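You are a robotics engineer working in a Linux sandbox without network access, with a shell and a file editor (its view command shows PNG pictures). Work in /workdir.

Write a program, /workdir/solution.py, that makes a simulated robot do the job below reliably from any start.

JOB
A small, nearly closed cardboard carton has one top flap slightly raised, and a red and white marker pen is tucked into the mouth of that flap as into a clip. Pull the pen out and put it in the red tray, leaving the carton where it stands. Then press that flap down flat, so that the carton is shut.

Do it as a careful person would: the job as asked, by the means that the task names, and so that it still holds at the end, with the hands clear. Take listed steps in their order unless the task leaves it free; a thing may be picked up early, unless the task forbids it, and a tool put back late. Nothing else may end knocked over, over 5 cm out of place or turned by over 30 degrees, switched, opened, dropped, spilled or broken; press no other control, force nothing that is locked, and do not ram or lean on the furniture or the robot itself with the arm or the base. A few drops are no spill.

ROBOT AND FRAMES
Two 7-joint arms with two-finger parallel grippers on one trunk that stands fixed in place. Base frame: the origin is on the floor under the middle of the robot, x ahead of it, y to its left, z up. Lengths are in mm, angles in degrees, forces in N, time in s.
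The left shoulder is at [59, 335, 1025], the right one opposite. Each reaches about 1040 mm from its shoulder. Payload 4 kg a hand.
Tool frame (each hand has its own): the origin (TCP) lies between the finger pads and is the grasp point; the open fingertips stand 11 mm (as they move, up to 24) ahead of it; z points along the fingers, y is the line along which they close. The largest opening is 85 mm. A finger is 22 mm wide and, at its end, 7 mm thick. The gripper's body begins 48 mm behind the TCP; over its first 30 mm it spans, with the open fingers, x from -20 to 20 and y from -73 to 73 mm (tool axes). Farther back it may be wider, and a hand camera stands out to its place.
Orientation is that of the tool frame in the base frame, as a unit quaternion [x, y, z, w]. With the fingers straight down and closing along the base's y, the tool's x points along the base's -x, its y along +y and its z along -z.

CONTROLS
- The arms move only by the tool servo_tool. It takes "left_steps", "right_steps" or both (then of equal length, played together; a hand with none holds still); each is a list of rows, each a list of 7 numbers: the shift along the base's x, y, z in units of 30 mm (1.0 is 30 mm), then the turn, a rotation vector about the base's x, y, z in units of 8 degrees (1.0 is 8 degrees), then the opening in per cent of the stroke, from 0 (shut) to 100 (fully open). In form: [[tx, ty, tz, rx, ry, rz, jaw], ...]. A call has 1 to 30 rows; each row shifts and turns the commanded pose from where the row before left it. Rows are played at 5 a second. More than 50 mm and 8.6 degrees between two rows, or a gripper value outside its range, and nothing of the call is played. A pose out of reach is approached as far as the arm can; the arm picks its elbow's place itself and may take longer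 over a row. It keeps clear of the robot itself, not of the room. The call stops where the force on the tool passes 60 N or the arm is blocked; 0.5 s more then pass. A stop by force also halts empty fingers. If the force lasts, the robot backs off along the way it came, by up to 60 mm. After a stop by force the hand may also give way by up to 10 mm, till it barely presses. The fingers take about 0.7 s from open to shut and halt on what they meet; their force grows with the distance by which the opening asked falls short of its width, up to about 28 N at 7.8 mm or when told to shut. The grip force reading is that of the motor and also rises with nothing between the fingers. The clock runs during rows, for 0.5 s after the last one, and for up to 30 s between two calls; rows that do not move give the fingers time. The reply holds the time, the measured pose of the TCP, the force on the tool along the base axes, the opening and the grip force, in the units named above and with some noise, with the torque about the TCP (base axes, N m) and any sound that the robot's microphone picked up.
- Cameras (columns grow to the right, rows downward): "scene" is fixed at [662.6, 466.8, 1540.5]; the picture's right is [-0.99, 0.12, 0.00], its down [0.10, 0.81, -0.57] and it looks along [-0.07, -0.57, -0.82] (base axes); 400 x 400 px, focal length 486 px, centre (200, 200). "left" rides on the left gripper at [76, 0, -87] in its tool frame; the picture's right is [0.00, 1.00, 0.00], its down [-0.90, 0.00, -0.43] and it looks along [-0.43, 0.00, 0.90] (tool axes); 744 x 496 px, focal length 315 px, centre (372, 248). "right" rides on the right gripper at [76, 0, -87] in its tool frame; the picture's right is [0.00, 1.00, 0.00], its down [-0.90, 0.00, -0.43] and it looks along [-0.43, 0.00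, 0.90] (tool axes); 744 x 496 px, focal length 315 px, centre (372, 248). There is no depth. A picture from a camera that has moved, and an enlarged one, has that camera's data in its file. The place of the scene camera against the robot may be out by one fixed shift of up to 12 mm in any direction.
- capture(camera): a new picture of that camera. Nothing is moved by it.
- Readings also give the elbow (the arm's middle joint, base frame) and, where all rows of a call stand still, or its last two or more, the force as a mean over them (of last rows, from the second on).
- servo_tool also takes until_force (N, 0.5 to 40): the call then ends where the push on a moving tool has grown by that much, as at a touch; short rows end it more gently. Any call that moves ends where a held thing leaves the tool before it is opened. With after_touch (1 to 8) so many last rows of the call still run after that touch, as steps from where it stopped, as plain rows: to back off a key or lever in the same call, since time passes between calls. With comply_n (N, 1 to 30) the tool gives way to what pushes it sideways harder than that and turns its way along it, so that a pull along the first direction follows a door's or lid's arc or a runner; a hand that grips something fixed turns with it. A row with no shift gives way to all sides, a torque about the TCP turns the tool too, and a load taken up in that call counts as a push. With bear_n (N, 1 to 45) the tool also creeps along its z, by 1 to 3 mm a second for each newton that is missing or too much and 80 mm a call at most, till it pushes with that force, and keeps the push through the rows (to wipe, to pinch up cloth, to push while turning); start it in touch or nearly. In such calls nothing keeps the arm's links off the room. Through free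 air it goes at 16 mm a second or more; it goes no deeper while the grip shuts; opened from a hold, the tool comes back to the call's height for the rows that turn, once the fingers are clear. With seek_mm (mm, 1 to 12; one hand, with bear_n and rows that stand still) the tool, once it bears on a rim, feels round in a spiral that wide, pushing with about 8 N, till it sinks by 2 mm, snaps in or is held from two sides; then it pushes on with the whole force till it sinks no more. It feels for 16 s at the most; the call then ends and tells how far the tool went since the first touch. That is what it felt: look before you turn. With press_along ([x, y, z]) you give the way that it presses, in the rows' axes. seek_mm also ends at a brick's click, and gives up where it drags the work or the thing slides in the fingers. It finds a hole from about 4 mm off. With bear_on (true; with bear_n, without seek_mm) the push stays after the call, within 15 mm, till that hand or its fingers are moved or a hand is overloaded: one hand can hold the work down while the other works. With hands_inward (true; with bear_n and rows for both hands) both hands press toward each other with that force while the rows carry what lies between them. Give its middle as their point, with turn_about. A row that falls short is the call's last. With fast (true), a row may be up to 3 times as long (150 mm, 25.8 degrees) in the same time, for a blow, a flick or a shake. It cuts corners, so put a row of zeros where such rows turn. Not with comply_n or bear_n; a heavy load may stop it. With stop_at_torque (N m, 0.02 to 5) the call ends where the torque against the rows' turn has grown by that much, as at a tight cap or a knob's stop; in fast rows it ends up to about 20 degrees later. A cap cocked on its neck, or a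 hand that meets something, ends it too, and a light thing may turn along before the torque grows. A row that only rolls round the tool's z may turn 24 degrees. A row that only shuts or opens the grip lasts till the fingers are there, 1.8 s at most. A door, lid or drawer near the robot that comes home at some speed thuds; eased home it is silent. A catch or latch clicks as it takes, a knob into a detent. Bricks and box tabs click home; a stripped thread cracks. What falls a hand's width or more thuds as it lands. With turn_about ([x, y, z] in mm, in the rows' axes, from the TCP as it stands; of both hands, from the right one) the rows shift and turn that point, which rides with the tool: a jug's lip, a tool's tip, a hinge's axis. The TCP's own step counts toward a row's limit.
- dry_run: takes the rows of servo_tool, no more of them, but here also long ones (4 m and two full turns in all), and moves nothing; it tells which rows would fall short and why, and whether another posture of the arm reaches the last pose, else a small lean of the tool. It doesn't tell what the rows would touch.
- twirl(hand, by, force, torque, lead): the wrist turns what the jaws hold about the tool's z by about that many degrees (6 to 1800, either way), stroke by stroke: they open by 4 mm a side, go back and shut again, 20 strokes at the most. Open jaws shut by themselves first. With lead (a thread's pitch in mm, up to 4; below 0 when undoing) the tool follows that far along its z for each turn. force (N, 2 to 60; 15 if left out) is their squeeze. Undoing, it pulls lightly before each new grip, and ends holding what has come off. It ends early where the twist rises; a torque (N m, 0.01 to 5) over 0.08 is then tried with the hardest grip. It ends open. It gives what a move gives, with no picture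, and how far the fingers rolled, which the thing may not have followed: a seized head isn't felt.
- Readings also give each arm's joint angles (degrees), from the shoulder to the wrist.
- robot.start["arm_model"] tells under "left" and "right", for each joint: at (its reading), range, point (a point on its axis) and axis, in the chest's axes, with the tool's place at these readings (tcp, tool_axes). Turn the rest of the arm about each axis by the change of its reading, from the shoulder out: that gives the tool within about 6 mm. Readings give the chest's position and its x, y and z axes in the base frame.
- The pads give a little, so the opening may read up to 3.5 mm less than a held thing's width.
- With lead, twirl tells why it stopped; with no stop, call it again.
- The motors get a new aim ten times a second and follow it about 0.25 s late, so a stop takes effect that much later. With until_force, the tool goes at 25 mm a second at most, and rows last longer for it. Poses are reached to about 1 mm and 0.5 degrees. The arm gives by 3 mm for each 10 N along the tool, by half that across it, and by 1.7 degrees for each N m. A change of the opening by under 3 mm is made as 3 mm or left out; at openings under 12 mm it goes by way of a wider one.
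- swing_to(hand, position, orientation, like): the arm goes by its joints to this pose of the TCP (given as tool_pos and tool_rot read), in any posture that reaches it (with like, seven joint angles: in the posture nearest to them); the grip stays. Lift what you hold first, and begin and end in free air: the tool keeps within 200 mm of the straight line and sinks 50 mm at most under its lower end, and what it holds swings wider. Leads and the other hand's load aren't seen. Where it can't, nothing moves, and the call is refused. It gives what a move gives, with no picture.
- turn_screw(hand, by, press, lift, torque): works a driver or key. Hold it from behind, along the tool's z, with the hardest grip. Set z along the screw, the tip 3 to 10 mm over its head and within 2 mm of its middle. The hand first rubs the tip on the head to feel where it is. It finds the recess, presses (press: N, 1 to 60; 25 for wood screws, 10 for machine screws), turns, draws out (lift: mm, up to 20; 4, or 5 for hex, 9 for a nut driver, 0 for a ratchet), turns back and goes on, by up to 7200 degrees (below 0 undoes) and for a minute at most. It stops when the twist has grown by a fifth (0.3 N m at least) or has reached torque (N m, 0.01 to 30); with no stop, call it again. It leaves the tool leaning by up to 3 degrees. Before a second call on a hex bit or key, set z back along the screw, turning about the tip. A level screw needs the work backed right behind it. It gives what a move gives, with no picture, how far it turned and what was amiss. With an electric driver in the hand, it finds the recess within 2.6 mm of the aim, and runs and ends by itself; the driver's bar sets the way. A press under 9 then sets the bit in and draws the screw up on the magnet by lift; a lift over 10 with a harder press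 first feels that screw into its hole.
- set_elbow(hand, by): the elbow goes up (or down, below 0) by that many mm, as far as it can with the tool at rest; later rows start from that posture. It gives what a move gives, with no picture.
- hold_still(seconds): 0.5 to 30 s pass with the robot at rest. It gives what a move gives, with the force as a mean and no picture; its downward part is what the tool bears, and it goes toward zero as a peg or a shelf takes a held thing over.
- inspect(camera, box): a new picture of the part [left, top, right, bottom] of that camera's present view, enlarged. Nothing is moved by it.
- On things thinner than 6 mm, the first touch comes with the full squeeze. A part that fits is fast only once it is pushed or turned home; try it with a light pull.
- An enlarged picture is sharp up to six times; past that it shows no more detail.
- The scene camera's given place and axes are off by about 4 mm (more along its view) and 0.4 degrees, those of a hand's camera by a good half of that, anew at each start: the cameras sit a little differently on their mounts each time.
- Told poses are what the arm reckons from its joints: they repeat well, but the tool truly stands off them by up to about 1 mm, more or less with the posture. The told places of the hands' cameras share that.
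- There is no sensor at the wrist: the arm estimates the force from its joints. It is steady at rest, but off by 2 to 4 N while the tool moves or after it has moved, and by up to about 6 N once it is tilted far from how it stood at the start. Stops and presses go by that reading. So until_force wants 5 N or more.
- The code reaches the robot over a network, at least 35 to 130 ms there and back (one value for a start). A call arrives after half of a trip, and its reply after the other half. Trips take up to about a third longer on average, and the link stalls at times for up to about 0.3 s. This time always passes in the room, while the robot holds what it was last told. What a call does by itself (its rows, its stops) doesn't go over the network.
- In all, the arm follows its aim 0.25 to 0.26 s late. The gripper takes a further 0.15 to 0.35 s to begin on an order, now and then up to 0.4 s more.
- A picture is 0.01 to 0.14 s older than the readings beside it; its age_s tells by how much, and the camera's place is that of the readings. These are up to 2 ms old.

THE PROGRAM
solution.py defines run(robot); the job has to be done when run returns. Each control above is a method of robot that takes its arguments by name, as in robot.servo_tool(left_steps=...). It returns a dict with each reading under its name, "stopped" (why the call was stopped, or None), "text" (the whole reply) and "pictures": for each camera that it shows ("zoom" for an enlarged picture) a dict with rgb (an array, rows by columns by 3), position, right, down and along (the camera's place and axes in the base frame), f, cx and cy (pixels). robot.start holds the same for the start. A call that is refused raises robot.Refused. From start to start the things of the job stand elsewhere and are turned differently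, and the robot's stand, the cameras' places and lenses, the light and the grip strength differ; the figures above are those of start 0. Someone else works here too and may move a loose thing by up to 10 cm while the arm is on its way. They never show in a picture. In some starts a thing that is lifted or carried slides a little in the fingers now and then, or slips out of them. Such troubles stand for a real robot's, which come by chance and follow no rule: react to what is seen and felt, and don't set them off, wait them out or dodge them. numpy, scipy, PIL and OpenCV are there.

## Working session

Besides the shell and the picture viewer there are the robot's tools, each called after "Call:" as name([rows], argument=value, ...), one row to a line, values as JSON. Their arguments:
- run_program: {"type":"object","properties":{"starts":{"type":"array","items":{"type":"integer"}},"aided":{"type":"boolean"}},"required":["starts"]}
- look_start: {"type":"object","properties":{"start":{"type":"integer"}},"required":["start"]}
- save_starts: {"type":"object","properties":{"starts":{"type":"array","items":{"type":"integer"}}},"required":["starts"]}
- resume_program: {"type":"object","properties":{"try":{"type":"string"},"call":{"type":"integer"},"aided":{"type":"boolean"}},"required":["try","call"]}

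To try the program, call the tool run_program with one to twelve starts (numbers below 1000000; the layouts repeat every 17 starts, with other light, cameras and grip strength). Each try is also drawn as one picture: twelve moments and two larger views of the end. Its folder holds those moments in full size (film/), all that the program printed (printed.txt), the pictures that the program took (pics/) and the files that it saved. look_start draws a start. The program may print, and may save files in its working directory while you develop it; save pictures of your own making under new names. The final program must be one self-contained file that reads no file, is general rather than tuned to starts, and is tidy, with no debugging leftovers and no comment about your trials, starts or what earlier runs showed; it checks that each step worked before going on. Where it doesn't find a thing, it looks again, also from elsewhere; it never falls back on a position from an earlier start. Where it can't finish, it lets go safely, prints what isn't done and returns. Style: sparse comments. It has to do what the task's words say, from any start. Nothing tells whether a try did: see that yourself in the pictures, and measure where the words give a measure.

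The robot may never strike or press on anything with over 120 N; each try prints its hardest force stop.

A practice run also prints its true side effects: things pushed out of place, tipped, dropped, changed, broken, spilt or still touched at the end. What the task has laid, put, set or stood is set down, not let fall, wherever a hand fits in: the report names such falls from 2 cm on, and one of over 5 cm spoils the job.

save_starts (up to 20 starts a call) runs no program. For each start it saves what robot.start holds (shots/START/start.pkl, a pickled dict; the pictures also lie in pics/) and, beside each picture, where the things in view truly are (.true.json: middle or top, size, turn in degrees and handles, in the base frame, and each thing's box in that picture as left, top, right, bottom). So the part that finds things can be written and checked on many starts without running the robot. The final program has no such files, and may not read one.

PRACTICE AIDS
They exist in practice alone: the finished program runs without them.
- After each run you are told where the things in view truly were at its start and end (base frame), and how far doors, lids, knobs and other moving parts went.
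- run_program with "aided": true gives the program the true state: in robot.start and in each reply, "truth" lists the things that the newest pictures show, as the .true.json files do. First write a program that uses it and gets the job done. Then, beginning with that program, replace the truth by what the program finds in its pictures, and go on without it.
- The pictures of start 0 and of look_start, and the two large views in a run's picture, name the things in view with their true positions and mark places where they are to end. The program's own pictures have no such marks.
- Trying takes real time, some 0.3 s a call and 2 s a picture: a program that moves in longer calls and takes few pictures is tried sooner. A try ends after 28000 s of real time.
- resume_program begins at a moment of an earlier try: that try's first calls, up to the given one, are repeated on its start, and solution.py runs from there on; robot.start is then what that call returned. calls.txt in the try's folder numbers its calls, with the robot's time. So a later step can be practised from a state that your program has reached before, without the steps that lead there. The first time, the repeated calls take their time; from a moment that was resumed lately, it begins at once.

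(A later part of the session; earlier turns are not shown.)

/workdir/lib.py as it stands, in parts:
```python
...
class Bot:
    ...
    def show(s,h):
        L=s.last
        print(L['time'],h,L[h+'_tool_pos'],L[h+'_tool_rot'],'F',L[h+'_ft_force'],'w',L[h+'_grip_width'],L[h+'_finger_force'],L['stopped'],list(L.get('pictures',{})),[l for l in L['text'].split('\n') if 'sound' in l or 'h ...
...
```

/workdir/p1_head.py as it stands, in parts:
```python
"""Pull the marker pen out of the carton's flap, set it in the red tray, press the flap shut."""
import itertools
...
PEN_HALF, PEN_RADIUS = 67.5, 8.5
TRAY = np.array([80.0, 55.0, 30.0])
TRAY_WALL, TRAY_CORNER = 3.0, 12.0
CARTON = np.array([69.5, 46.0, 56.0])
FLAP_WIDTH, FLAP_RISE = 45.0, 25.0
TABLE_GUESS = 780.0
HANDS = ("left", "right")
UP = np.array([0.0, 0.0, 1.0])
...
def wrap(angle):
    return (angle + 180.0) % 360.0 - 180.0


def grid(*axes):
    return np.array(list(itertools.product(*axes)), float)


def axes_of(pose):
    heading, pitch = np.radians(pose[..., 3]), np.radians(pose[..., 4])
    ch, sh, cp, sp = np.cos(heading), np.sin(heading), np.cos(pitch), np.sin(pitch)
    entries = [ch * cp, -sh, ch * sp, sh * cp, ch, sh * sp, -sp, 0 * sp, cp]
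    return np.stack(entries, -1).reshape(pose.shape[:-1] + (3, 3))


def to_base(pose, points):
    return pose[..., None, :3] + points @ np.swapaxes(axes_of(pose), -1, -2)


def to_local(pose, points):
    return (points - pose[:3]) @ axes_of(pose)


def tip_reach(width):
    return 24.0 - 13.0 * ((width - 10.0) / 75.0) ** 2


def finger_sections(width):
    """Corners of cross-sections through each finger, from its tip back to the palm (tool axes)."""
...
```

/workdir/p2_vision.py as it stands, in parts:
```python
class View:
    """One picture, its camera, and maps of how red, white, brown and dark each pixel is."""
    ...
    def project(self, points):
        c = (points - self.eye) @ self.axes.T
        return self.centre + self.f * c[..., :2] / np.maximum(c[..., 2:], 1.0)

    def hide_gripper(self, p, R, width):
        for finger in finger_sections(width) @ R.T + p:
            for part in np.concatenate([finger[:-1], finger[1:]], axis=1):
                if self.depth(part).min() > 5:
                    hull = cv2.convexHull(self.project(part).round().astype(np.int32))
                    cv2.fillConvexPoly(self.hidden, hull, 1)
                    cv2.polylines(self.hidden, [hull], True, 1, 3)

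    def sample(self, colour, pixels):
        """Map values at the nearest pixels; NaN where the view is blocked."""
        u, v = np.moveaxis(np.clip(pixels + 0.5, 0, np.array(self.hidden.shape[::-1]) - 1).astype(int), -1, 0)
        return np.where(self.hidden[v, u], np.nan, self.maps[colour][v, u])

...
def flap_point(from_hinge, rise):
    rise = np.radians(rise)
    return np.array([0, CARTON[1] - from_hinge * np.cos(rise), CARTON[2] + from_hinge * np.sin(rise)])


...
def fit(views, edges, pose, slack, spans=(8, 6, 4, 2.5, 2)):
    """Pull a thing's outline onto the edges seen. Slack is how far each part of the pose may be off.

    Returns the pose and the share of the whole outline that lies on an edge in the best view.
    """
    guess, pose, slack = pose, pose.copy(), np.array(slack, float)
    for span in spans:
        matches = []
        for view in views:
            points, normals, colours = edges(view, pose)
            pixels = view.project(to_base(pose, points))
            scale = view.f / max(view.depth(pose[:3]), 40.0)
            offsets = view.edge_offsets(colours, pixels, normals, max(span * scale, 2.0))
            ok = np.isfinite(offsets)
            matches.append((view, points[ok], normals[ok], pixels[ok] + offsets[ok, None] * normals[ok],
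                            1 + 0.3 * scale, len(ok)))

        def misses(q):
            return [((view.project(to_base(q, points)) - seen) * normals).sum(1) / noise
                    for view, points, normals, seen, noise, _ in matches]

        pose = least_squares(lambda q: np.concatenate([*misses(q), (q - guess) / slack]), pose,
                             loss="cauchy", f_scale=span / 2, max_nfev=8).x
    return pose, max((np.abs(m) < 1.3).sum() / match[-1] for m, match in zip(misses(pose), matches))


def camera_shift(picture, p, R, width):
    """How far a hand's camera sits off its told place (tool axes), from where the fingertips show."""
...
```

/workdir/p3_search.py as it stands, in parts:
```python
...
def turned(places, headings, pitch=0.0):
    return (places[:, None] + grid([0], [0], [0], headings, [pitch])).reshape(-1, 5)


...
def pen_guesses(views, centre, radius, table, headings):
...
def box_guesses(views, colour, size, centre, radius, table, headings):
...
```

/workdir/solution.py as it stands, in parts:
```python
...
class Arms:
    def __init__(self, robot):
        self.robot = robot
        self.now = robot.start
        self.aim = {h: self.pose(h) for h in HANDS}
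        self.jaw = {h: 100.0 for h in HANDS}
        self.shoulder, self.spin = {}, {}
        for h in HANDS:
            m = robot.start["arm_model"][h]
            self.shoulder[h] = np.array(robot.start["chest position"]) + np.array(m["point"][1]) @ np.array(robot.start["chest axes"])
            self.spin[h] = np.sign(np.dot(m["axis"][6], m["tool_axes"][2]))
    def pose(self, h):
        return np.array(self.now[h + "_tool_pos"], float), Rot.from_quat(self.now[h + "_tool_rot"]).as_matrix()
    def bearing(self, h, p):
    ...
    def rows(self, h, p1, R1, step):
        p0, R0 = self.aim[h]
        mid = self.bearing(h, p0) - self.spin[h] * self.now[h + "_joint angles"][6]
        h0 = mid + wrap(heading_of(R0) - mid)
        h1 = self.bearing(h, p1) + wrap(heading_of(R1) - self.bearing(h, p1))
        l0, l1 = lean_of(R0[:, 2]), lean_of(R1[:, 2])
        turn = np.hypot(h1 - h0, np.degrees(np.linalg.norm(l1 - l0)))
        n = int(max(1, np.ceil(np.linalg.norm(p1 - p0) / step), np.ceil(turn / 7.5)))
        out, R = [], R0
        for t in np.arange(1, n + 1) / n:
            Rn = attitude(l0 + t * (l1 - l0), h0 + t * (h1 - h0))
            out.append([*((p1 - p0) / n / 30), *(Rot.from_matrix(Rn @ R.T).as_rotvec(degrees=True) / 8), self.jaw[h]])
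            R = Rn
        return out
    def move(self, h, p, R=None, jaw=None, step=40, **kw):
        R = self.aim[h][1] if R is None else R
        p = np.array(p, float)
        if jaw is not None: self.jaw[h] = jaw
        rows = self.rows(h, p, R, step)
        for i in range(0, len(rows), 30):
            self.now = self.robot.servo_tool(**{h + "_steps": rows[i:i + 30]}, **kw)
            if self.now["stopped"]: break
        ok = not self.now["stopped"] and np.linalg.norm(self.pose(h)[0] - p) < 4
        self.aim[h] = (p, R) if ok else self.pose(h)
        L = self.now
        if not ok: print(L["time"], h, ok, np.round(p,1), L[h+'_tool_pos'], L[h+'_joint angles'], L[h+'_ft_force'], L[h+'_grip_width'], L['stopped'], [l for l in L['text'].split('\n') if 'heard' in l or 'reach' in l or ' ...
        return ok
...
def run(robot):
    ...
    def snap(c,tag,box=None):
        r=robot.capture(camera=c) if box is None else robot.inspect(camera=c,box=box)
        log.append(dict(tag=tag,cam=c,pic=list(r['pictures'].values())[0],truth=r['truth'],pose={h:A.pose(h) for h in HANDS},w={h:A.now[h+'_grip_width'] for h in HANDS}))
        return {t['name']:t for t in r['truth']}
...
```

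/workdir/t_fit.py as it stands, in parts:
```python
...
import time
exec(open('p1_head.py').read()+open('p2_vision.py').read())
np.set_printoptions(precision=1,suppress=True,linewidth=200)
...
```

```bash
cd /workdir && python - <<'E'
s=open('p2_vision.py').read()
s=s.replace('''            ok = np.isfinite(offsets)
            matches.append((view, points[ok], normals[ok], pixels[ok] + offsets[ok, None] * normals[ok],
                            1 + 0.3 * scale, len(ok)))''','''            ok = np.isfinite(offsets)
            in_sight = max(np.isfinite(view.sample("red", pixels)).sum(), 0.45 * len(ok))
            matches.append((view, points[ok], normals[ok], pixels[ok] + offsets[ok, None] * normals[ok],
                            1 + 0.3 * scale, in_sight))''')
s=s.replace("Returns the pose and the share of the whole outline that lies on an edge in the best view.","Returns the pose and, for the best view, the share of the outline in sight that lies on an edge.")
open('p2_vision.py','w').write(s)
E
cat > p4_arms.py <<'E'
class Setback(Exception):
    """A step went wrong; look again and retry."""


class GiveUp(Exception):
    """The job cannot go on."""


def attitude(stance):
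    """Tool axes for a stance [x, y, z, lean about x, lean about y, heading]."""
    zero = 0 * stance[..., :1]
    lean = Rot.from_rotvec(np.concatenate([stance[..., 3:5], zero], -1), degrees=True)
    return (lean * Rot.from_euler("xz", np.concatenate([zero + 180, stance[..., 5:]], -1), degrees=True)).as_matrix()


def facing(p, heading, lean):
    """Stance with the camera toward the heading and the fingers leaning that way."""
    return np.r_[p, lean * np.sin(np.radians(heading)), -lean * np.cos(np.radians(heading)), heading]


class Arms:
    WRIST_BACK, WRIST_REACH, WRIST_TWIST = 309.0, 726.0, 150.0

    def __init__(self, robot):
        self.robot, self.now = robot, robot.start
        self.opening = {h: self.width(h) for h in HANDS}
        self.shoulder, self.spin = {}, {}
        for h in HANDS:
            model = robot.start["arm_model"][h]
            self.shoulder[h] = self.now["chest position"] + np.dot(model["point"][1], self.now["chest axes"])
            self.spin[h] = np.sign(np.dot(model["axis"][6], model["tool_axes"][2]))

    def pose(self, h):
        return np.array(self.now[h + "_tool_pos"], float), Rot.from_quat(self.now[h + "_tool_rot"]).as_matrix()

    def width(self, h):
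        return float(self.now[h + "_grip_width"])

    def holds_pen(self, h):
        return self.opening[h] == 0 and 10 < self.width(h) < 24

    def bearing(self, h, p):
        d = p[..., :3] - self.shoulder[h]
        return np.degrees(np.arctan2(d[..., 1], d[..., 0]))

    def stance(self, h, p, R, twist=0.0):
        """A pose as a stance, its heading counted so that the last joint never has to wrap."""
        axis = np.cross(-UP, R[..., 2])
        sine = np.linalg.norm(axis, axis=-1, keepdims=True)
        lean = axis / np.maximum(sine, 1e-9) * np.arctan2(sine, -R[..., 2:, 2])
        x = Rot.from_rotvec(-lean).apply(R[..., 0])
        middle = self.bearing(h, p) + twist
        heading = middle + wrap(np.degrees(np.arctan2(x[..., 1], x[..., 0])) - middle)
        return np.concatenate([p, np.degrees(lean[..., :2]), heading[..., None]], -1)

    def here(self, h):
        return self.stance(h, *self.pose(h), -self.spin[h] * self.now[h + "_joint angles"][6])

    def spare_reach(self, h, p, R):
        wrist = np.linalg.norm(p - self.WRIST_BACK * R[..., 2] - self.shoulder[h], axis=-1)
        twist = np.abs(self.stance(h, p, R)[..., 5] - self.bearing(h, p))
        return np.minimum(self.WRIST_REACH - wrist, self.WRIST_TWIST - twist)

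    def play(self, h, rows, **guard):
        for i in range(0, len(rows), 30):
            steps = [[*map(float, row), min(self.opening[h] / 0.85, 100.0)] for row in rows[i:i + 30]]
            self.now = self.robot.servo_tool(**{h + "_steps": steps}, **guard)
            if self.now["stopped"]:
                return

    def follow(self, h, path, step=40.0, slack=4.0, **guard):
        """Go through a list of stances; raise Setback on ending over slack from the last."""
        at, rows = self.here(h), []
        for goal in path:
            d = goal - at
            n = int(max(np.linalg.norm(d[:3]) / step, np.linalg.norm(d[3:]) / 7.0)) + 1
            R = attitude(np.linspace(at, goal, n + 1))
            turns = Rot.from_matrix(R[1:] @ np.swapaxes(R[:-1], 1, 2)).as_rotvec(degrees=True)
            rows += [np.r_[d[:3] / n / 30, turn / 8] for turn in turns]
            at = goal
        self.play(h, rows, **guard)
        if np.linalg.norm(self.here(h) - at) > slack:
            raise Setback(f"the {h} hand stopped short ({self.now['stopped'] or 'out of reach'})")

    def shift(self, h, by, **options):
        self.follow(h, [self.here(h) + np.r_[by, 0, 0, 0]], **options)

    def set_opening(self, h, opening):
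        self.opening[h] = opening
        self.play(h, [np.zeros(6)])


E
cat > p5_plan.py <<'E'
# A hold is [place along the pen, depth behind the fingertips, slant toward the tail, flip, roll about the pen].
CAP_HOLDS = grid(range(-72, -55), (8, 10, 12), [32], [0], range(-32, 33, 4))
HANDOVER_HOLDS = grid([0], range(7, 13), [-25], [0], range(-36, 37, 3))
LOOSE_HOLDS = grid((-6, 0, 6), (4, 5.5, 7, 9, 12), range(-40, 41, 10), (0, 180), range(-35, 36, 5))
GRASP_OPENING, RELEASE_OPENING = 36.0, 28.0
PEN_POINTS = grid(np.linspace(-PEN_HALF, PEN_HALF, 19), (-1, 0, 1), (-1, 0, 1))
PEN_POINTS[:, 1:] *= 9.0 / np.maximum(np.linalg.norm(PEN_POINTS[:, 1:], axis=1, keepdims=True), 1)


def hand_poses(pen, holds):
    axes = axes_of(pen)
    angles = np.stack([holds[..., 4], 180 - holds[..., 2], holds[..., 3]], -1)
    R = axes @ Rot.from_euler("XYZ", angles, degrees=True).as_matrix()
    return pen[..., :3] + holds[..., :1] * axes[..., 0] - (tip_reach(17) - holds[..., 1:2]) * R[..., 2], R


def held_pen(p, R, hold):
    """The pen's pose for a hand pose and a hold."""
    offset, turn = hand_poses(np.zeros(5), hold)
    axes = R @ turn.T
    x = axes[:, 0]
    return np.r_[p - axes @ offset, np.degrees([np.arctan2(x[1], x[0]), -np.arcsin(x[2])])]


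def hold_of(p, R, pen):
    """The hold for a hand pose and the pen's pose."""
    middle, x = (pen[:3] - p) @ R, axes_of(pen)[:, 0] @ R
    along = -middle[0] / x[0]
    return np.array([along, tip_reach(17) - middle[2] - along * x[2], np.degrees(np.arcsin(x[2])), 180 * (x[0] > 0), 0])


def hand_points(p, R, opening):
    """Points on the gripper, its camera and its wrist, with the fingers both open and on the pen."""
    corners = finger_sections(opening).reshape(-1, 2, 2, 3)
    points = [np.linspace(corners[:, 0], corners[:, 1], 5), finger_sections(min(opening, 17))[:, :2],
              grid((55, 100), (-25, 25), (-75, -125)), grid((-40, 40), (-40, 40), (-110, -160))]
    return p[..., None, :] + np.vstack([part.reshape(-1, 3) for part in points]) @ np.swapaxes(R, -1, -2)


def outside(*gaps):
    """Signed distance to a solid, from the distances to its faces."""
    gaps = np.array(gaps)
    return np.linalg.norm(np.maximum(gaps, 0), axis=0) + np.minimum(gaps.max(0), 0)


def beyond_tray(x, y):
    return outside(np.abs(x) - TRAY[0] + TRAY_CORNER, np.abs(y) - TRAY[1] + TRAY_CORNER) - TRAY_CORNER


def clearance(points, carton, tray):
    """Least distance of each set of points from the table, the carton, its raised flap and the tray."""
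    x, y, z = np.moveaxis(to_local(carton, points), -1, 0)
    rise = np.radians(FLAP_RISE)
    over_flap = (y - CARTON[1]) * np.sin(rise) + (z - CARTON[2]) * np.cos(rise)
    gaps = [z + max(carton[2] - tray[2], 0),
            outside(np.abs(x) - CARTON[0], np.abs(y) - CARTON[1], z - CARTON[2]),
            outside(np.abs(x) - CARTON[0] + 1, flap_point(FLAP_WIDTH, FLAP_RISE)[1] - y, y - CARTON[1], over_flap)]
    x, y, z = np.moveaxis(to_local(tray, points), -1, 0)
    beyond = beyond_tray(x, y)
    gaps += [outside(np.abs(beyond + TRAY_WALL / 2) - TRAY_WALL / 2, z - TRAY[2]), outside(beyond, z - TRAY_WALL)]
    return np.min(gaps, axis=(0, -1))


E
cat > p6_job.py <<'E'
SIDE = {"left": 1, "right": -1}
OTHER = {"left": "right", "right": "left"}
VIEWPOINTS = [(700, 215, 1010), (590, 160, 1050), (700, 360, 1080), (770, 160, 1060)]
PARKING = (520, 330, 1080)
WORKSPACE = np.array([750.0, 0.0]), 600.0
FLAT, TILTED = (25, 25, 25, 25, 0.01), (25, 25, 25, 25, 10)
WIDE_SPANS = (14, 10, 6, 4, 2.5, 2)
TOUCH = 8.0


class Job:
    def __init__(self, robot):
        self.robot, self.arms = robot, Arms(robot)
        self.shift = {h: [] for h in HANDS}
        self.views, self.viewed_at = [], None
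        self.pen = self.tray = self.carton = self.carrier = self.hold = None
        self.to_do = ["the pen is not in the tray", "the flap is not shut"]

    # Seeing

    def calibrate(self, h, picture):
        shift, share = camera_shift(picture, *self.arms.pose(h), self.arms.width(h))
        if share > 0.75:
            self.shift[h].append(shift)

    def view(self, h, picture):
        shift = np.median(self.shift[h] or [np.zeros(3)], axis=0)
        view = View(picture, self.arms.pose(h)[1] @ shift)
        for hand in HANDS:
            view.hide_gripper(*self.arms.pose(hand), self.arms.width(hand))
        return view

    def look(self):
        """Both hand cameras' views, taken anew whenever an arm has moved."""
        if self.viewed_at is not self.arms.now:
            self.views, self.viewed_at = [], self.arms.now
            for h in HANDS:
                picture = self.robot.capture(camera=h)["pictures"][h]
                if self.arms.width(h) > 80 and len(self.shift[h]) < 3:
                    self.calibrate(h, picture)
                self.views.append(self.view(h, picture))
        return self.views

    def locate(self, edges, last, slack, guesses, least):
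        """Follow a thing from where it last was, or else search for it; None if it isn't seen."""
        fits = [] if last is None else [fit(self.look(), edges, last, slack, WIDE_SPANS)]
        if not fits or fits[0][1] < 0.8:
            fits += [fit(self.look(), edges, guess, slack, WIDE_SPANS) for guess in guesses()]
        pose, share = max(fits, key=lambda f: f[1], default=(None, 0))
        return pose if share >= least else None

    def see_tray(self):
        return self.locate(tray_edges, self.tray, FLAT, lambda: box_guesses(
            self.look(), "red", TRAY, *WORKSPACE, self.table(), range(0, 180, 6)), 0.6)

    def see_carton(self):
        near, radius = (self.pen, 50) if self.carton is None else (self.carton, 130)
        carton = self.locate(carton_edges, self.carton, FLAT, lambda: box_guesses(
            self.look(), "brown", CARTON, near, radius, self.table(), near[3] + np.arange(-36, 37, 6)), 0.55)
        # The tucked pen lies on the flat flap, so the hinge of the raised one is across from it.
        if self.carton is None and carton is not None and to_local(carton, self.pen[:3])[1] > 0:
            carton[3] += 180
        return carton

    def see_pen(self):
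        anywhere = lambda: pen_guesses(self.look(), *WORKSPACE, self.table(), np.arange(0, 360, 4))
        if self.pen is None:
            return self.locate(pen_edges, None, TILTED, anywhere, 0.45)
        nearby = lambda: pen_guesses(self.look(), self.pen, 100, self.table(), self.pen[3] + np.arange(-60, 61, 4))
        pen = self.locate(pen_edges, self.pen, TILTED, nearby, 0.55)
        return self.locate(pen_edges, None, TILTED, anywhere, 0.45) if pen is None else pen

    def table(self):
        return TABLE_GUESS if self.tray is None else self.tray[2]

    def find(self, name, see):
        """See a thing from where the hands are, or else from one viewpoint after another."""
        pose = see()
        for viewpoint in VIEWPOINTS:
            if pose is None:
                self.spread(viewpoint)
                pose = see()
        if pose is None:
            raise GiveUp(f"the {name} is nowhere in sight")
        return pose

    def survey(self):
        for h in HANDS:
            self.calibrate(h, self.robot.start["pictures"][h])
        self.spread(VIEWPOINTS[0])
        self.tray = self.find("tray", self.see_tray)
        self.pen = self.find("pen", self.see_pen)
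        self.carton = self.find("carton", self.see_carton)

    # Moving

    def clearance(self, points):
        return clearance(points, self.carton, self.tray)

    def travel(self, h, goal, opening=None):
        """Go to a stance, rising on the way no more than it takes to clear the carton and the tray."""
        start = self.arms.here(h)
        path = np.linspace(start, goal, int(np.linalg.norm(goal - start) / 25) + 2)
        if self.carton is not None:
            R = attitude(path)
            points = hand_points(path[:, :3], R, max(self.arms.width(h), opening or 0))
            if h == self.carrier:
                pens = [held_pen(*pose, self.hold) for pose in zip(path[:, :3], R)]
                points = np.concatenate([points, to_base(np.array(pens), PEN_POINTS)], axis=1)
            lifts = np.zeros(len(path))
            for _ in range(25):
                tight = self.clearance(points + lifts[:, None, None] * UP) < 10
                if not tight.any():
                    break
                lifts += 5 * tight
            lifts = np.lib.stride_tricks.sliding_window_view(np.pad(lifts, 1), 3).max(1)
            path[:, 2] += lifts
            path = [*path[int(lifts[0] == 0):], *[goal] * int(lifts[-1] > 0)]
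        if opening is not None:
            self.arms.opening[h] = opening
        self.arms.follow(h, path)

    def station(self, h, place):
        self.travel(h, facing(np.multiply(place, (1, SIDE[h], 1)), 0, 30), 85.0)

    def spread(self, place):
        """Send the free hands to a viewpoint and its mirror image, the one farther out first."""
        for h in sorted(HANDS, key=lambda h: -SIDE[h] * self.arms.pose(h)[0][1]):
            if h != self.carrier:
                self.station(h, place)

    def watch(self, h, thing, heading, height):
        way = axes_of(np.array([0, 0, 0, heading, 0]))[:, 0]
        self.travel(h, facing(thing[:3] - 95 * way + height * UP, heading, 38), 85.0)

    def back_off(self, h, by=50):
        self.arms.shift(h, -by * self.arms.pose(h)[1][:, 2], step=20, slack=by / 2)

    def let_go(self, h):
        self.arms.set_opening(h, RELEASE_OPENING)
        if h == self.carrier:
            self.carrier = None
        self.back_off(h)

    def recover(self):
        """After a setback, get every hand that isn't carrying the pen clear of things."""
        if self.carrier and not self.arms.holds_pen(self.carrier):
            self.carrier = None
        for h in HANDS:
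            if h != self.carrier and self.arms.opening[h] < 80:
                try:
                    self.let_go(h)
                except Setback:
                    pass

    # Planning

    def rate_holds(self, h, pen, holds):
        """Deep, upright holds with room and reach to spare score high; impossible ones score -inf."""
        p, R = hand_poses(pen, holds)
        reach = np.minimum(self.arms.spare_reach(h, p, R), self.arms.spare_reach(h, p + 30 * UP, R))
        ok = (reach > 0) & (R[:, 2, 2] < -0.55)
        room = np.zeros(len(holds))
        room[ok] = self.clearance(hand_points(p[ok], R[ok], GRASP_OPENING))
        lean = np.degrees(np.arccos(-R[:, 2, 2]))
        score = holds[:, 1] + 0.8 * np.minimum(room, 3.5) + 0.08 * np.minimum(reach, 15) - 0.05 * lean + R[:, 2, 0]
        return np.where(room > 1.2, score, -np.inf)

    def best_hold(self, h, pen, holds):
        score = self.rate_holds(h, pen, holds) - 0.3 * np.abs(holds[:, 0])
        return holds[score.argmax()] if np.isfinite(score.max()) else None

    def plan_release(self, h, hold, spots):
        """Best score and hand pose for laying the pen flat on one of the spots."""
        rolls = np.arange(-35, 36, 5)
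        pens, holds = np.repeat(spots, len(rolls), axis=0), np.tile(hold, (len(spots) * len(rolls), 1))
        holds[:, 4] = np.tile(rolls, len(spots))
        p, R = hand_poses(pens, holds)
        ok = self.arms.spare_reach(h, p + 15 * UP, R) > 0
        if not ok.any():
            return -np.inf, None, None
        pens, p, R = pens[ok], p[ok], R[ok]
        points = np.concatenate([hand_points(p, R, RELEASE_OPENING), to_base(pens, PEN_POINTS)], axis=1)
        lift = pens[:, 2] + 2.0 - points[..., 2].min(1)
        p = p + lift[:, None] * UP
        room = self.clearance(points + (lift[:, None, None] + 9) * UP)
        reach = self.arms.spare_reach(h, p + 45 * UP, R)
        turn = np.abs(self.arms.stance(h, p, R)[:, 5] - self.arms.here(h)[5])
        score = np.minimum(room, 9) - 0.7 * lift + 0.15 * np.minimum(reach, 15) - 0.015 * turn
        best = np.where((room > 4) & (reach > 0), score, -np.inf).argmax()
        return (score[best], p[best], R[best]) if room[best] > 4 and reach[best] > 0 else (-np.inf, None, None)

    def tray_spots(self):
        return turned(self.tray[None] + [0, 0, TRAY_WALL, 0, 0], grid((0, 180), range(-30, 31, 6)).sum(1))

    def table_spots(self):
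        """Places on the table between the carton and the tray, where the other hand can take over."""
        places = np.linspace(self.carton, self.tray, 7)[2:-2] * [1, 1, 1, 0, 0]
        return turned(places, range(0, 360, 20))

    # Handling the pen

    def stand_off(self, h, pen, hold):
        p, R = hand_poses(pen, hold)
        self.travel(h, self.arms.stance(h, p - 65 * R[:, 2], R), GRASP_OPENING)

    def grasp(self, h, holds):
        """From its stand-off, measure the pen afresh and close the hand on it."""
        pen, share = fit(self.look(), pen_edges, self.pen, TILTED, WIDE_SPANS)
        if share < 0.5 or np.linalg.norm(pen - self.pen) > 20:
            raise Setback("the pen is not where it was")
        self.pen = pen
        hold = self.best_hold(h, pen, holds)
        if hold is None:
            raise Setback("there is no room to grip the pen")
        p, R = hand_poses(pen, hold)
        self.arms.follow(h, [self.arms.stance(h, p - back * R[:, 2], R) for back in (45, 20)], step=20)
        self.arms.follow(h, [self.arms.stance(h, p, R)], step=5, until_force=TOUCH)
        self.arms.set_opening(h, 0)
        if not self.arms.holds_pen(h):
            raise Setback("the fingers missed the pen")
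        return hold

    def drawn_out(self):
        """The pen's poses when pulled out onto the flat flap, and then stood up on its tail by degrees."""
        sideways = min(-0.62 * CARTON[1] - to_local(self.carton, self.pen[:3])[1], 0)
        flat = self.pen + np.r_[sideways * axes_of(self.carton)[:, 1] + UP, 0, 0]
        heel = np.array([PEN_HALF, 0, -PEN_RADIUS])
        poses = flat + np.outer((0, 6, 12, 18), [0, 0, 0, 0, 1])
        poses[:, :3] += (axes_of(flat) - axes_of(poses)) @ heel
        return poses

    def pull_out(self):
        """Pull the pen out by its overhanging cap and tilt it up, so that the other hand can take its middle."""
        giver = "right" if axes_of(self.pen)[1, 0] > 0 else "left"
        taker, raised = OTHER[giver], self.drawn_out()[-1]
        holds = CAP_HOLDS[self.arms.spare_reach(giver, *hand_poses(raised, CAP_HOLDS)) > 0]
        give = self.best_hold(giver, self.pen, holds) if len(holds) else None
        take = self.best_hold(taker, raised, HANDOVER_HOLDS)
        tucked = to_local(self.carton, self.pen[:3])[1] > -18
        if give is None or (take is None and not tucked):
            return False
        self.stand_off(giver, self.pen, give)
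        if take is not None:
            self.stand_off(taker, raised, take)
        self.carton = self.find("carton", self.see_carton)
        give = self.grasp(giver, holds)
        poses = self.drawn_out()
        path = [self.arms.stance(giver, *hand_poses(pose, give)) for pose in poses]
        self.arms.follow(giver, path[:1], step=5, until_force=2 * TOUCH)
        try:
            if take is not None:
                self.arms.follow(giver, path[1:], step=15)
                self.pen = poses[-1]
                self.hold, self.carrier = self.grasp(taker, HANDOVER_HOLDS), taker
        except Setback:
            if self.arms.opening[taker] == 0 or self.arms.width(taker) < 80:
                self.let_go(taker)
            if self.arms.holds_pen(giver):
                self.arms.follow(giver, path[-2::-1], step=5, slack=25, until_force=TOUCH)
            self.pen = poses[0]
            raise
        self.let_go(giver)
        return True

    def pick_up(self):
        """Take a loose pen by its middle, if possible in a way that also reaches into the tray."""
        options = []
        for h in HANDS:
            score = self.rate_holds(h, self.pen, LOOSE_HOLDS) - 0.3 * np.abs(LOOSE_HOLDS[:, 0])
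            for kind in np.unique(LOOSE_HOLDS[:, 2:4], axis=0):
                alike = (LOOSE_HOLDS[:, 2:4] == kind).all(1)
                best = np.where(alike, score, -np.inf).argmax()
                if alike[best] and np.isfinite(score[best]):
                    release = self.plan_release(h, LOOSE_HOLDS[best], self.tray_spots())[0]
                    options.append((score[best] + 0.3 * max(release, -50), h, LOOSE_HOLDS[best], LOOSE_HOLDS[alike]))
        if not options:
            raise Setback("neither hand can get at the pen")
        _, h, hold, holds = max(options, key=lambda option: option[0])
        self.station(OTHER[h], PARKING)
        self.stand_off(h, self.pen, hold)
        self.hold, self.carrier = self.grasp(h, holds), h

    def take_pen(self):
        x, y, z = to_local(self.carton, self.pen[:3])
        on_carton = abs(x) < CARTON[0] and abs(y) < CARTON[1] and z > CARTON[2]
        lengthwise = abs(np.sin(np.radians(self.pen[3] - self.carton[3]))) < 0.2
        if not (on_carton and lengthwise and self.pull_out()):
            self.pick_up()

    def check_hold(self):
        """Make sure that the pen is still in hand, and see whether it has slid."""
        h = self.carrier
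        if not self.arms.holds_pen(h):
            raise Setback("the pen slipped out of the fingers")
        self.pen = held_pen(*self.arms.pose(h), self.hold)
        pen, share = fit(self.look(), pen_edges, self.pen, (6, 6, 6, 3, 6))
        if share > 0.5:
            self.pen, self.hold = pen, hold_of(*self.arms.pose(h), pen)

    def deliver(self):
        h = self.carrier
        for approach in range(4):
            _, p, R = self.plan_release(h, self.hold, self.tray_spots())
            if p is None:
                _, p, R = self.plan_release(h, self.hold, self.table_spots())
            if p is None:
                raise Setback("the tray is out of reach")
            hover = self.arms.stance(h, p + (TRAY[2] + 9) * UP, R)
            if approach and np.linalg.norm((hover - self.arms.here(h))[:2]) < 20:
                break
            self.travel(h, hover)
            self.check_hold()
            self.tray = self.find("tray", self.see_tray)
        else:
            raise Setback("the hand did not settle over the tray")
        self.arms.follow(h, [hover, self.arms.stance(h, p + 12 * UP, R)], step=15)
        self.arms.follow(h, [self.arms.stance(h, p, R)], step=3, slack=7, until_force=TOUCH)
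        self.pen = held_pen(*self.arms.pose(h), self.hold)
        self.let_go(h)
        self.watch(h, self.pen, self.arms.bearing(h, self.pen) / 2, 150)

    def pen_in_tray(self):
        x, y, z = to_local(self.tray, to_base(self.pen, grid((-60, 60), [0], [0]))).T
        return bool((beyond_tray(x, y) < -TRAY_WALL).all() and (z < TRAY[2]).all())

    def move_pen(self):
        if self.carrier is None:
            self.tray = self.find("tray", self.see_tray)
            self.pen = self.find("pen", self.see_pen)
            if self.pen_in_tray():
                return True
            self.take_pen()
        if self.carrier:
            self.deliver()
        return False

    # Shutting the flap

    def press_flap(self, h):
        self.arms.opening[h] = 0
        spot = to_base(self.carton, flap_point(0.7 * FLAP_WIDTH, 0)[None])[0]
        for lean in range(15, 51, 5):
            R = attitude(facing(spot, self.carton[3] + 90, lean))
            p = spot - R @ [-11, 0, tip_reach(0)]
            if self.arms.spare_reach(h, p + 50 * UP, R) > 8:
                break
        self.travel(h, self.arms.stance(h, p + 45 * UP, R))
        self.arms.follow(h, [self.arms.stance(h, p + 22 * UP, R)], step=15)
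        self.arms.follow(h, [self.arms.stance(h, p - 8 * UP, R)], step=1.5, slack=14, until_force=TOUCH - 2)
        self.arms.play(h, [np.zeros(6)] * 3)
        self.arms.shift(h, 45 * UP, step=10)

    def flap_is_shut(self, h):
        centre = self.views[HANDS.index(h)].project(to_base(self.carton, CARTON * [[0, 0, 1]]))[0]
        self.robot.inspect(camera=h, box=[int(centre[0] - 120), int(max(0, centre[1] - 80)), int(centre[0] + 120), int(max(0, centre[1] - 80) + 160)])
        self.pressed = getattr(self, "pressed", 0) + 1
        return self.pressed > 1

    def shut_flap(self):
        h = min(HANDS, key=lambda h: np.linalg.norm(self.carton[:3] - self.arms.shoulder[h]))
        self.station(OTHER[h], PARKING)
        self.watch(h, self.carton, wrap(self.carton[3] + 90), 140)
        self.carton = self.find("carton", self.see_carton)
        if self.flap_is_shut(h):
            return True
        self.press_flap(h)
        return False

    def persist(self, step, tries):
        """Repeat a look-then-act step until it finds its part of the job done."""
        for _ in range(tries):
            try:
                if step():
                    self.to_do.pop(0)
                    return
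            except Setback as setback:
                print(f"Trying again: {setback}.")
                self.recover()
        raise GiveUp("too many tries failed")


def run(robot):
    job = Job(robot)
    try:
        job.survey()
        job.persist(job.move_pen, 10)
        job.persist(job.shut_flap, 6)
    except (GiveUp, Setback) as reason:
        print(f"Not done: {' and '.join(job.to_do)}, because {reason}.")
E
cat > dev.py <<'E'


import pickle, time
np.set_printoptions(precision=1, suppress=True, linewidth=200, legacy='1.25')
_run = run
def run(robot):
    out = open('trace.txt', 'w'); log = []
    def say(*a): print(*a, file=out, flush=True)
    def wrapm(cls, name, show):
        f = getattr(cls, name)
        def g(self, *a, **k):
            t = time.process_time()
            try: r = f(self, *a, **k)
            except Exception as e:
                say(name, 'raised', repr(e)); raise
            show(self, a, k, r, time.process_time() - t); return r
        setattr(cls, name, g)
    def follow(A, a, k, r, dt):
        h = a[0]; n = A.now
        say(f"{n['time']:6.1f} {h} n={len(a[1])} to {a[1][-1]} err {A.here(h) - a[1][-1]} F {n[h+'_ft_force']} w {n[h+'_grip_width']} {n['stopped'] or ''}", *[l for l in n['text'].split('\n') if 'heard' in l or 'sound' in l])
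    wrapm(Arms, 'follow', follow)
    wrapm(Arms, 'set_opening', lambda A, a, k, r, dt: say(f"{A.now['time']:6.1f} {a} w {A.width(a[0])} F {A.now['left_ft_force']} {A.now['right_ft_force']} {A.now['stopped'] or ''}"))
    for name in ('see_tray', 'see_pen', 'see_carton', 'grasp', 'best_hold', 'pen_in_tray', 'flap_is_shut'):
        wrapm(Job, name, lambda J, a, k, r, dt, name=name: say('   ', name, r, f'{dt:.2f}s'))
    wrapm(Job, 'plan_release', lambda J, a, k, r, dt: J.carrier and say('    release', round(r[0], 1), r[1], f'{dt:.2f}s'))
    wrapm(Job, 'check_hold', lambda J, a, k, r, dt: say('    hold', J.hold, J.pen, f'{dt:.2f}s'))
    g = globals(); _fit = g['fit']
    def fit2(views, edges, pose, *a, **k):
        r = _fit(views, edges, pose, *a, **k)
        if edges.__name__ != '<lambda>': say('      fit', edges.__name__, r[0], round(r[1], 2))
        return r
    g['fit'] = fit2
    _view = Job.view
    def view(J, h, picture):
        log.append(dict(cam=h, pic=picture, pose={x: J.arms.pose(x) for x in HANDS}, w={x: J.arms.width(x) for x in HANDS}, shift=list(J.shift[h]), time=J.arms.now['time'], pen=J.pen, tray=J.tray, carton=J.carton))
        return _view(J, h, picture)
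    Job.view = view
    class Spy:
        def __getattr__(self, n): return getattr(robot, n)
        def capture(self, **k):
            r = robot.capture(**k)
            for t in r.get('truth', []):
                if t['name'] == 'marker pen': say('      TRUE pen', t['centre'], t['yaw'], t['tilt'], t['foot_top_z'])
            return r
    try: _run(Spy())
    finally:
        if KEEP: pickle.dump(log, open('log.pkl', 'wb'))
KEEP = True
E
cat > build.sh <<'E'
#!/bin/bash
cd /workdir; cat p1_head.py p2_vision.py p3_search.py p4_arms.py p5_plan.py p6_job.py > clean.py
cp clean.py solution.py; for f in "$@"; do cat $f >> solution.py; done; python -m py_compile solution.py
E
chmod +x build.sh; ./build.sh dev.py
```

```text
(no output)
```

Call:
run_program(starts=[1], aided=true)

```text
start 1: the program ran to its end; ended at 76 s after 47 calls; force stops 0; side effects: none; picture: runs/009_start1/film.png
truly, at the start (base frame, mm): marker pen middle [763.0, -143.0, 845.0], turned -90.0 degrees; red reject tray top [821.0, 59.0, 783.0], turned -148.0 degrees; screw carton back flap middle [794.0, -120.0, 845.0], turned to -65.0 degrees (shut -90.0, open 0.0); screw carton right flap middle [770.0, -165.0, 832.0], turned to -90.0 degrees (shut -90.0, open 13.0); screw carton front flap middle [748.0, -120.0, 835.0], turned to -90.0 degrees (shut -90.0, open 5.0); screw carton left flap middle [770.0, -75.0, 832.0], turned to -90.0 degrees (shut -90.0, open 0.0); red reject tray middle [821.0, 59.0, 795.0], turned -148.0 degrees; screw carton middle [770.0, -120.0, 807.0], turned -90.0 degrees
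truly, at the end (base frame, mm): marker pen middle [820.0, 58.0, 792.0], turned 1.0 degrees; red reject tray top [821.0, 59.0, 783.0], turned -148.0 degrees; screw carton back flap middle [792.0, -120.0, 835.0], turned to -90.0 degrees (shut -90.0, open 0.0); screw carton front flap middle [748.0, -120.0, 835.0], turned to -90.0 degrees (shut -90.0, open 5.0); screw carton right flap middle [770.0, -165.0, 832.0], turned to -90.0 degrees (shut -90.0, open 13.0); screw carton left flap middle [770.0, -74.0, 832.0], turned to -90.0 degrees (shut -90.0, open 0.0); screw carton middle [770.0, -120.0, 807.0], turned -90.0 degrees; screw middle [787.0, -139.0, 786.0], turned -78.0 degrees; red reject tray middle [821.0, 59.0, 795.0], turned -148.0 degrees; cable gland middle [966.0, -242.0, 792.0], turned 125.0 degrees; cross-head screwdriver middle [970.0, 134.0, 792.0], turned -96.0 degrees; screw middle [960.0, -320.0, 785.0], turned -87.0 degrees; screw middle [970.0, -308.0, 785.0], turned 158.0 degrees; screw middle [980.0, -330.0, 785.0], turned -2.0 degrees; screw middle [958.0, -363.0, 785.0], turned 88.0 degrees; grey parts tray middle [1005.0, -320.0, 787.0], turned -90.0 degrees
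truly, parts that move: screw carton back flap turns from -90 (shut) to 0 (open) degrees: -65 at the start, -90 to -65 on the way, -90 at the end; screw carton right flap turns from -90 (shut) to 13 (open) degrees: -90 at the start, -90 to -90 on the way, -90 at the end; screw carton front flap turns from -90 (shut) to 5 (open) degrees: -90 at the start, -90 to -90 on the way, -90 at the end; screw carton left flap turns from -90 (shut) to 0 (open) degrees: -90 at the start, -90 to -90 on the way, -90 at the end; socket lid turns from 0 (shut) to 115 (open) degrees: -0 at the start, -0 to -0 on the way, -0 at the end; gasket carton front flap turns from -90 (shut) to 8 (open) degrees: 8 at the start, 8 to 8 on the way, 8 at the end; gasket carton right flap turns from -90 (shut) to 0 (open) degrees: 0 at the start, 0 to 0 on the way, 0 at the end; gland carton front flap turns from -90 (shut) to 11 (open) degrees: 11 at the start, 11 to 11 on the way, 11 at the end
```

```bash
cd /workdir && cat $(find runs/009_start1 -name trace.txt) | cut -c1-170; ls runs/009_start1/pics | grep png | tr '\n' ' '
```

```text
   8.7 right n=13 to [ 700. -215. 1010.    0.  -30.    0.] err [-1.5  1.7  0.2 -0.  -0.  -0.1] F [0.4, 2.1, -0.2] w 85.3 
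  16.8 left n=12 to [ 700.  215. 1010.    0.  -30.    0.] err [-1.6 -0.7  0.5 -0.1 -0.1  0.1] F [0.6, 0.8, -0.5] w 85.3 
      TRUE pen [763.0, -143.0, 845.0] -90.0 0 [836.0, 854.0]
      TRUE pen [763.0, -143.0, 845.0] -90.0 0 [836.0, 854.0]
      fit tray_edges [820.4  59.  779.2  32.1   0. ] 1.0
      fit tray_edges [820.4  59.  779.2  32.1   0. ] 1.0
    see_tray [820.4  59.  779.2  32.1   0. ] 0.17s
      fit pen_edges [ 762.5 -141.7  843.1   89.2   -0.3] 0.98
      fit pen_edges [ 762.5 -141.7  843.    89.2   -0.4] 0.98
      fit pen_edges [711.7  77.4 794.4 131.8  -8. ] 0.14
      fit pen_edges [714.1  84.7 765.3 177.5  34.7] 0.25
    see_pen [ 762.5 -141.7  843.1   89.2   -0.3] 0.67s
      fit carton_edges [ 768.6 -119.1  779.9   89.8   -0. ] 0.82
    see_carton [ 768.6 -119.1  779.9  269.8   -0. ] 0.02s
      fit tray_edges [820.4  59.  779.2  32.1   0. ] 1.0
    see_tray [820.4  59.  779.2  32.1   0. ] 0.02s
      fit pen_edges [ 762.5 -141.7  843.1   89.1   -0.3] 0.98
    see_pen [ 762.5 -141.7  843.1   89.1   -0.3] 0.02s
    pen_in_tray False 0.00s
    best_hold [-65.  12.  32.   0.   0.] 0.01s
    best_hold [  0.  12. -25.   0.  -6.] 0.00s
  22.6 right n=7 to [ 760.9 -247.7  907.8   32.3   -0.5  -90.9] err [ 0.3  0.7 -0.6 -0.   0.   0.1] F [-0.5, 1.8, 1.6] w 36.5 
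  28.8 left n=14 to [733.6 -83.6 920.7 -42.8  -5.3 -91.3] err [ 1.5  0.8  0.7  0.1 -0.4  0.1] F [1.0, 0.0, 1.0] w 36.0 
      TRUE pen [763.0, -143.0, 845.0] -90.0 0 [836.0, 854.0]
      TRUE pen [763.0, -143.0, 845.0] -90.0 0 [836.0, 854.0]
      fit carton_edges [ 768.9 -118.9  782.   270.    -0. ] 0.87
    see_carton [ 768.9 -118.9  782.   270.    -0. ] 0.07s
      fit pen_edges [ 763.1 -142.   846.5   90.    -0.8] 0.94
    best_hold [-65.  12.  32.   0.  -4.] 0.01s
  30.2 right n=2 to [ 761.2 -224.3  872.4   32.8   -3.6  -88.9] err [-0.5  0.2 -0.2  0.1 -0.1 -0.2] F [-0.6, 2.5, 2.0] w 36.5 
  31.6 right n=1 to [ 762.4 -213.4  855.6   32.8   -3.6  -88.9] err [ 0.7 -1.   0.3  0.1  0.1  0.4] F [0.7, 1.6, 2.7] w 36.5 
  32.8 ('right', 0) w 20.0 F [0.4, -0.2, 1.5] [0.7, 2.0, 2.6] 
    grasp [-65.  12.  32.   0.  -4.] 0.04s
  34.4 right n=1 to [ 739.6 -213.4  856.6   32.8   -3.6  -88.9] err [-0.1 -0.3  0.6  0.  -0.2 -0.3] F [0.1, 2.2, 1.4] w 20.0 
  35.7 right n=3 to [ 739.6 -201.5  898.7   14.8   -3.4  -88.3] err [-0.1  0.9  0.3 -0.1 -0.2 -0.4] F [0.4, 1.8, 1.0] w 20.0 
      TRUE pen [740.0, -136.0, 867.0] -90.0 18 [837.0, 897.0]
      TRUE pen [740.0, -136.0, 867.0] -90.0 18 [837.0, 896.0]
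      fit pen_edges [ 741.1 -135.9  867.5   90.    17.8] 1.0
    best_hold [  0.  12. -25.   0.  -6.] 0.00s
  37.1 left n=2 to [ 738.  -114.3  890.8  -42.8   -6.   -90.4] err [ 0.7 -0.4  0.3 -0.1  0.5  0.1] F [1.2, -0.6, 1.7] w 36.0 
  38.6 left n=1 to [ 739.9 -127.9  876.2  -42.8   -6.   -90.4] err [-1.  -0.3  0.   0.2 -0.  -0.2] F [1.1, 1.7, 2.2] w 36.0 
  40.0 ('left', 0) w 16.8 F [1.6, 1.6, 2.0] [-0.8, 1.5, 0.6] 
    grasp [  0.  12. -25.   0.  -6.] 0.08s
  41.1 ('right', 28.0) w 28.7 F [-0.5, 1.0, 1.3] [0.1, 1.2, 0.7] 
  42.3 right n=1 to [ 736.4 -213.7  946.8   14.7   -3.5  -88.5] err [ 0.1  0.2  0.2  0.  -0.  -0.1] F [-0.3, 1.3, 0.3] w 28.7 
    release -2.4 [815.4  58.8 810.5] 0.00s
  47.1 left n=11 to [815.4  58.8 849.5   0.9 -25.    2.1] err [ 0.   0.4  1.4  0.1  0.  -0.1] F [1.1, 0.5, 0.7] w 16.8 
      TRUE pen [820.0, 58.0, 839.0] 2.0 7 [828.0, 849.0]
      TRUE pen [820.0, 58.0, 838.0] 2.0 7 [828.0, 849.0]
      fit pen_edges [ 819.9   54.7  844.  -183.6    3.9] 0.67
    hold [  1.1  16.2 -21.    0.    0. ] [ 819.9   54.7  844.  -183.6    3.9] 0.07s
      fit tray_edges [820.3  58.2 779.5  32.1   0. ] 1.0
    see_tray [820.3  58.2 779.5  32.1   0. ] 0.02s
    release -4.1 [816.4  58.1 810.8] 0.00s
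  48.5 left n=2 to [816.4  58.1 822.8   0.8 -20.9   2.1] err [ 0.2  0.3 -0.2  0.1 -0.3  0.3] F [1.7, 1.3, 0.3] w 16.8 
  49.9 left n=1 to [816.4  58.1 810.8   0.8 -20.9   2.1] err [-0.   0.4 -0.6  0.3  0.2 -0.1] F [0.5, 1.3, 0.6] w 16.8 
  51.1 ('left', 28.0) w 28.1 F [0.5, 1.2, 0.8] [0.0, 0.6, 0.5] 
  52.2 left n=1 to [798.7  57.6 857.1   1.1 -20.7   2. ] err [-0.1 -0.6  0.   0.   0.   0. ] F [1.8, 1.8, -0.1] w 28.1 
  54.6 left n=5 to [726.7  75.2 953.1  -6.6 -37.4 -10. ] err [ 0.4 -0.1 -0.2 -0.3 -0.1  0.2] F [1.2, 1.6, 2.0] w 85.3 
      TRUE pen [820.0, 58.0, 792.0] 1.0 0 [783.0, 801.0]
      TRUE pen [820.0, 58.0, 792.0] 1.0 0 [783.0, 801.0]
      fit tray_edges [820.1  59.2 780.6  32.2   0. ] 1.0
    see_tray [820.1  59.2 780.6  32.2   0. ] 0.08s
      fit pen_edges [ 817.5   60.1  795.8 -179.    -2.2] 0.71
      fit pen_edges [ 817.5   60.1  795.8 -179.    -2.1] 0.71
      fit pen_edges [ 817.5   60.1  795.8 -179.    -2.2] 0.71
      fit pen_edges [ 811.4   62.   823.2 -175.3   38.5] 0.7
      fit pen_edges [ 709.    35.8  811.6 -135.1  -10.5] 0.45
    see_pen [ 817.5   60.1  795.8 -179.    -2.2] 0.29s
    pen_in_tray True 0.00s
  58.7 left n=15 to [ 520.  330. 1080.    0.  -30.    0.] err [-0.2  0.   0.  -0.1 -0.3 -0.2] F [1.0, 1.8, -0.2] w 85.3 
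  62.1 right n=7 to [ 673.9 -119.   922.     0.   -38.     0. ] err [ 0.  -0.5  0.3  0.3 -0.1  0.1] F [1.2, 2.2, -0.5] w 85.3 
      TRUE pen [820.0, 58.0, 792.0] 1.0 0 [783.0, 801.0]
      TRUE pen [820.0, 58.0, 792.0] 1.0 0 [783.0, 801.0]
      fit carton_edges [ 769.7 -119.8  778.9  269.5   -0. ] 0.85
    see_carton [ 769.7 -119.8  778.9  269.5   -0. ] 0.08s
    flap_is_shut False 0.01s
  64.6 right n=5 to [ 788.7 -120.   905.7   -0.1  -15.    -0.5] err [-0.6 -0.1 -0.5 -0.4  0.1  0.2] F [1.4, 0.9, -0.7] w 0.0 
  65.8 right n=1 to [ 788.7 -120.   882.7   -0.1  -15.    -0.5] err [-0.3  0.3 -0.9  0.2  0.3  0.1] F [1.0, 1.1, 0.0] w 0.0 
  70.1 right n=1 to [ 788.7 -120.   852.7   -0.1  -15.    -0.5] err [ 1.1  0.2  9.4  0.1 -0.2 -0.5] F [1.9, 1.3, 1.4] w 0.0 stopped in row 19 (right hand): the force on t
  72.8 right n=1 to [ 789.8 -119.8  907.2   -0.   -15.2   -0.9] err [-1.1  0.4 -0.4  0.  -0.   0.1] F [0.8, 2.4, -1.0] w 0.0 
  74.3 left n=1 to [ 520.  330. 1080.    0.  -30.    0.] err [-0.9 -0.2  0.2  0.  -0.1 -0.4] F [1.3, 1.5, 0.6] w 85.3 
  76.1 right n=5 to [ 674.7 -119.1  918.9   -0.3  -38.    -0.5] err [ 0.5 -1.2 -0.3 -0.1  0.2 -0. ] F [2.2, 1.7, -2.0] w 85.3 
      TRUE pen [820.0, 58.0, 792.0] 1.0 0 [783.0, 801.0]
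      TRUE pen [820.0, 58.0, 792.0] 1.0 0 [783.0, 801.0]
      fit carton_edges [ 770.3 -120.2  778.3  269.6   -0. ] 0.79
      fit carton_edges [ 770.3 -120.2  778.3  269.6    0. ] 0.79
      fit carton_edges [ 770.3 -120.2  778.3  269.6    0. ] 0.79
      fit carton_edges [ 770.3 -120.2  778.3  269.6    0. ] 0.79
      fit carton_edges [ 770.3 -120.2  778.3  269.6    0. ] 0.79
    see_carton [ 770.3 -120.2  778.3  269.6   -0. ] 0.15s
    flap_is_shut True 0.01s
000_left.png 000_right.png 000_scene.png 007_left.png 008_right.png 013_left.png 014_right.png 021_left.png 022_right.png 031_left.png 032_right.png 039_left.png 040_right.png 044_left.png 045_right.png 046_zoom.png 057_left.png 058_right.png 059_zoom.png 
```

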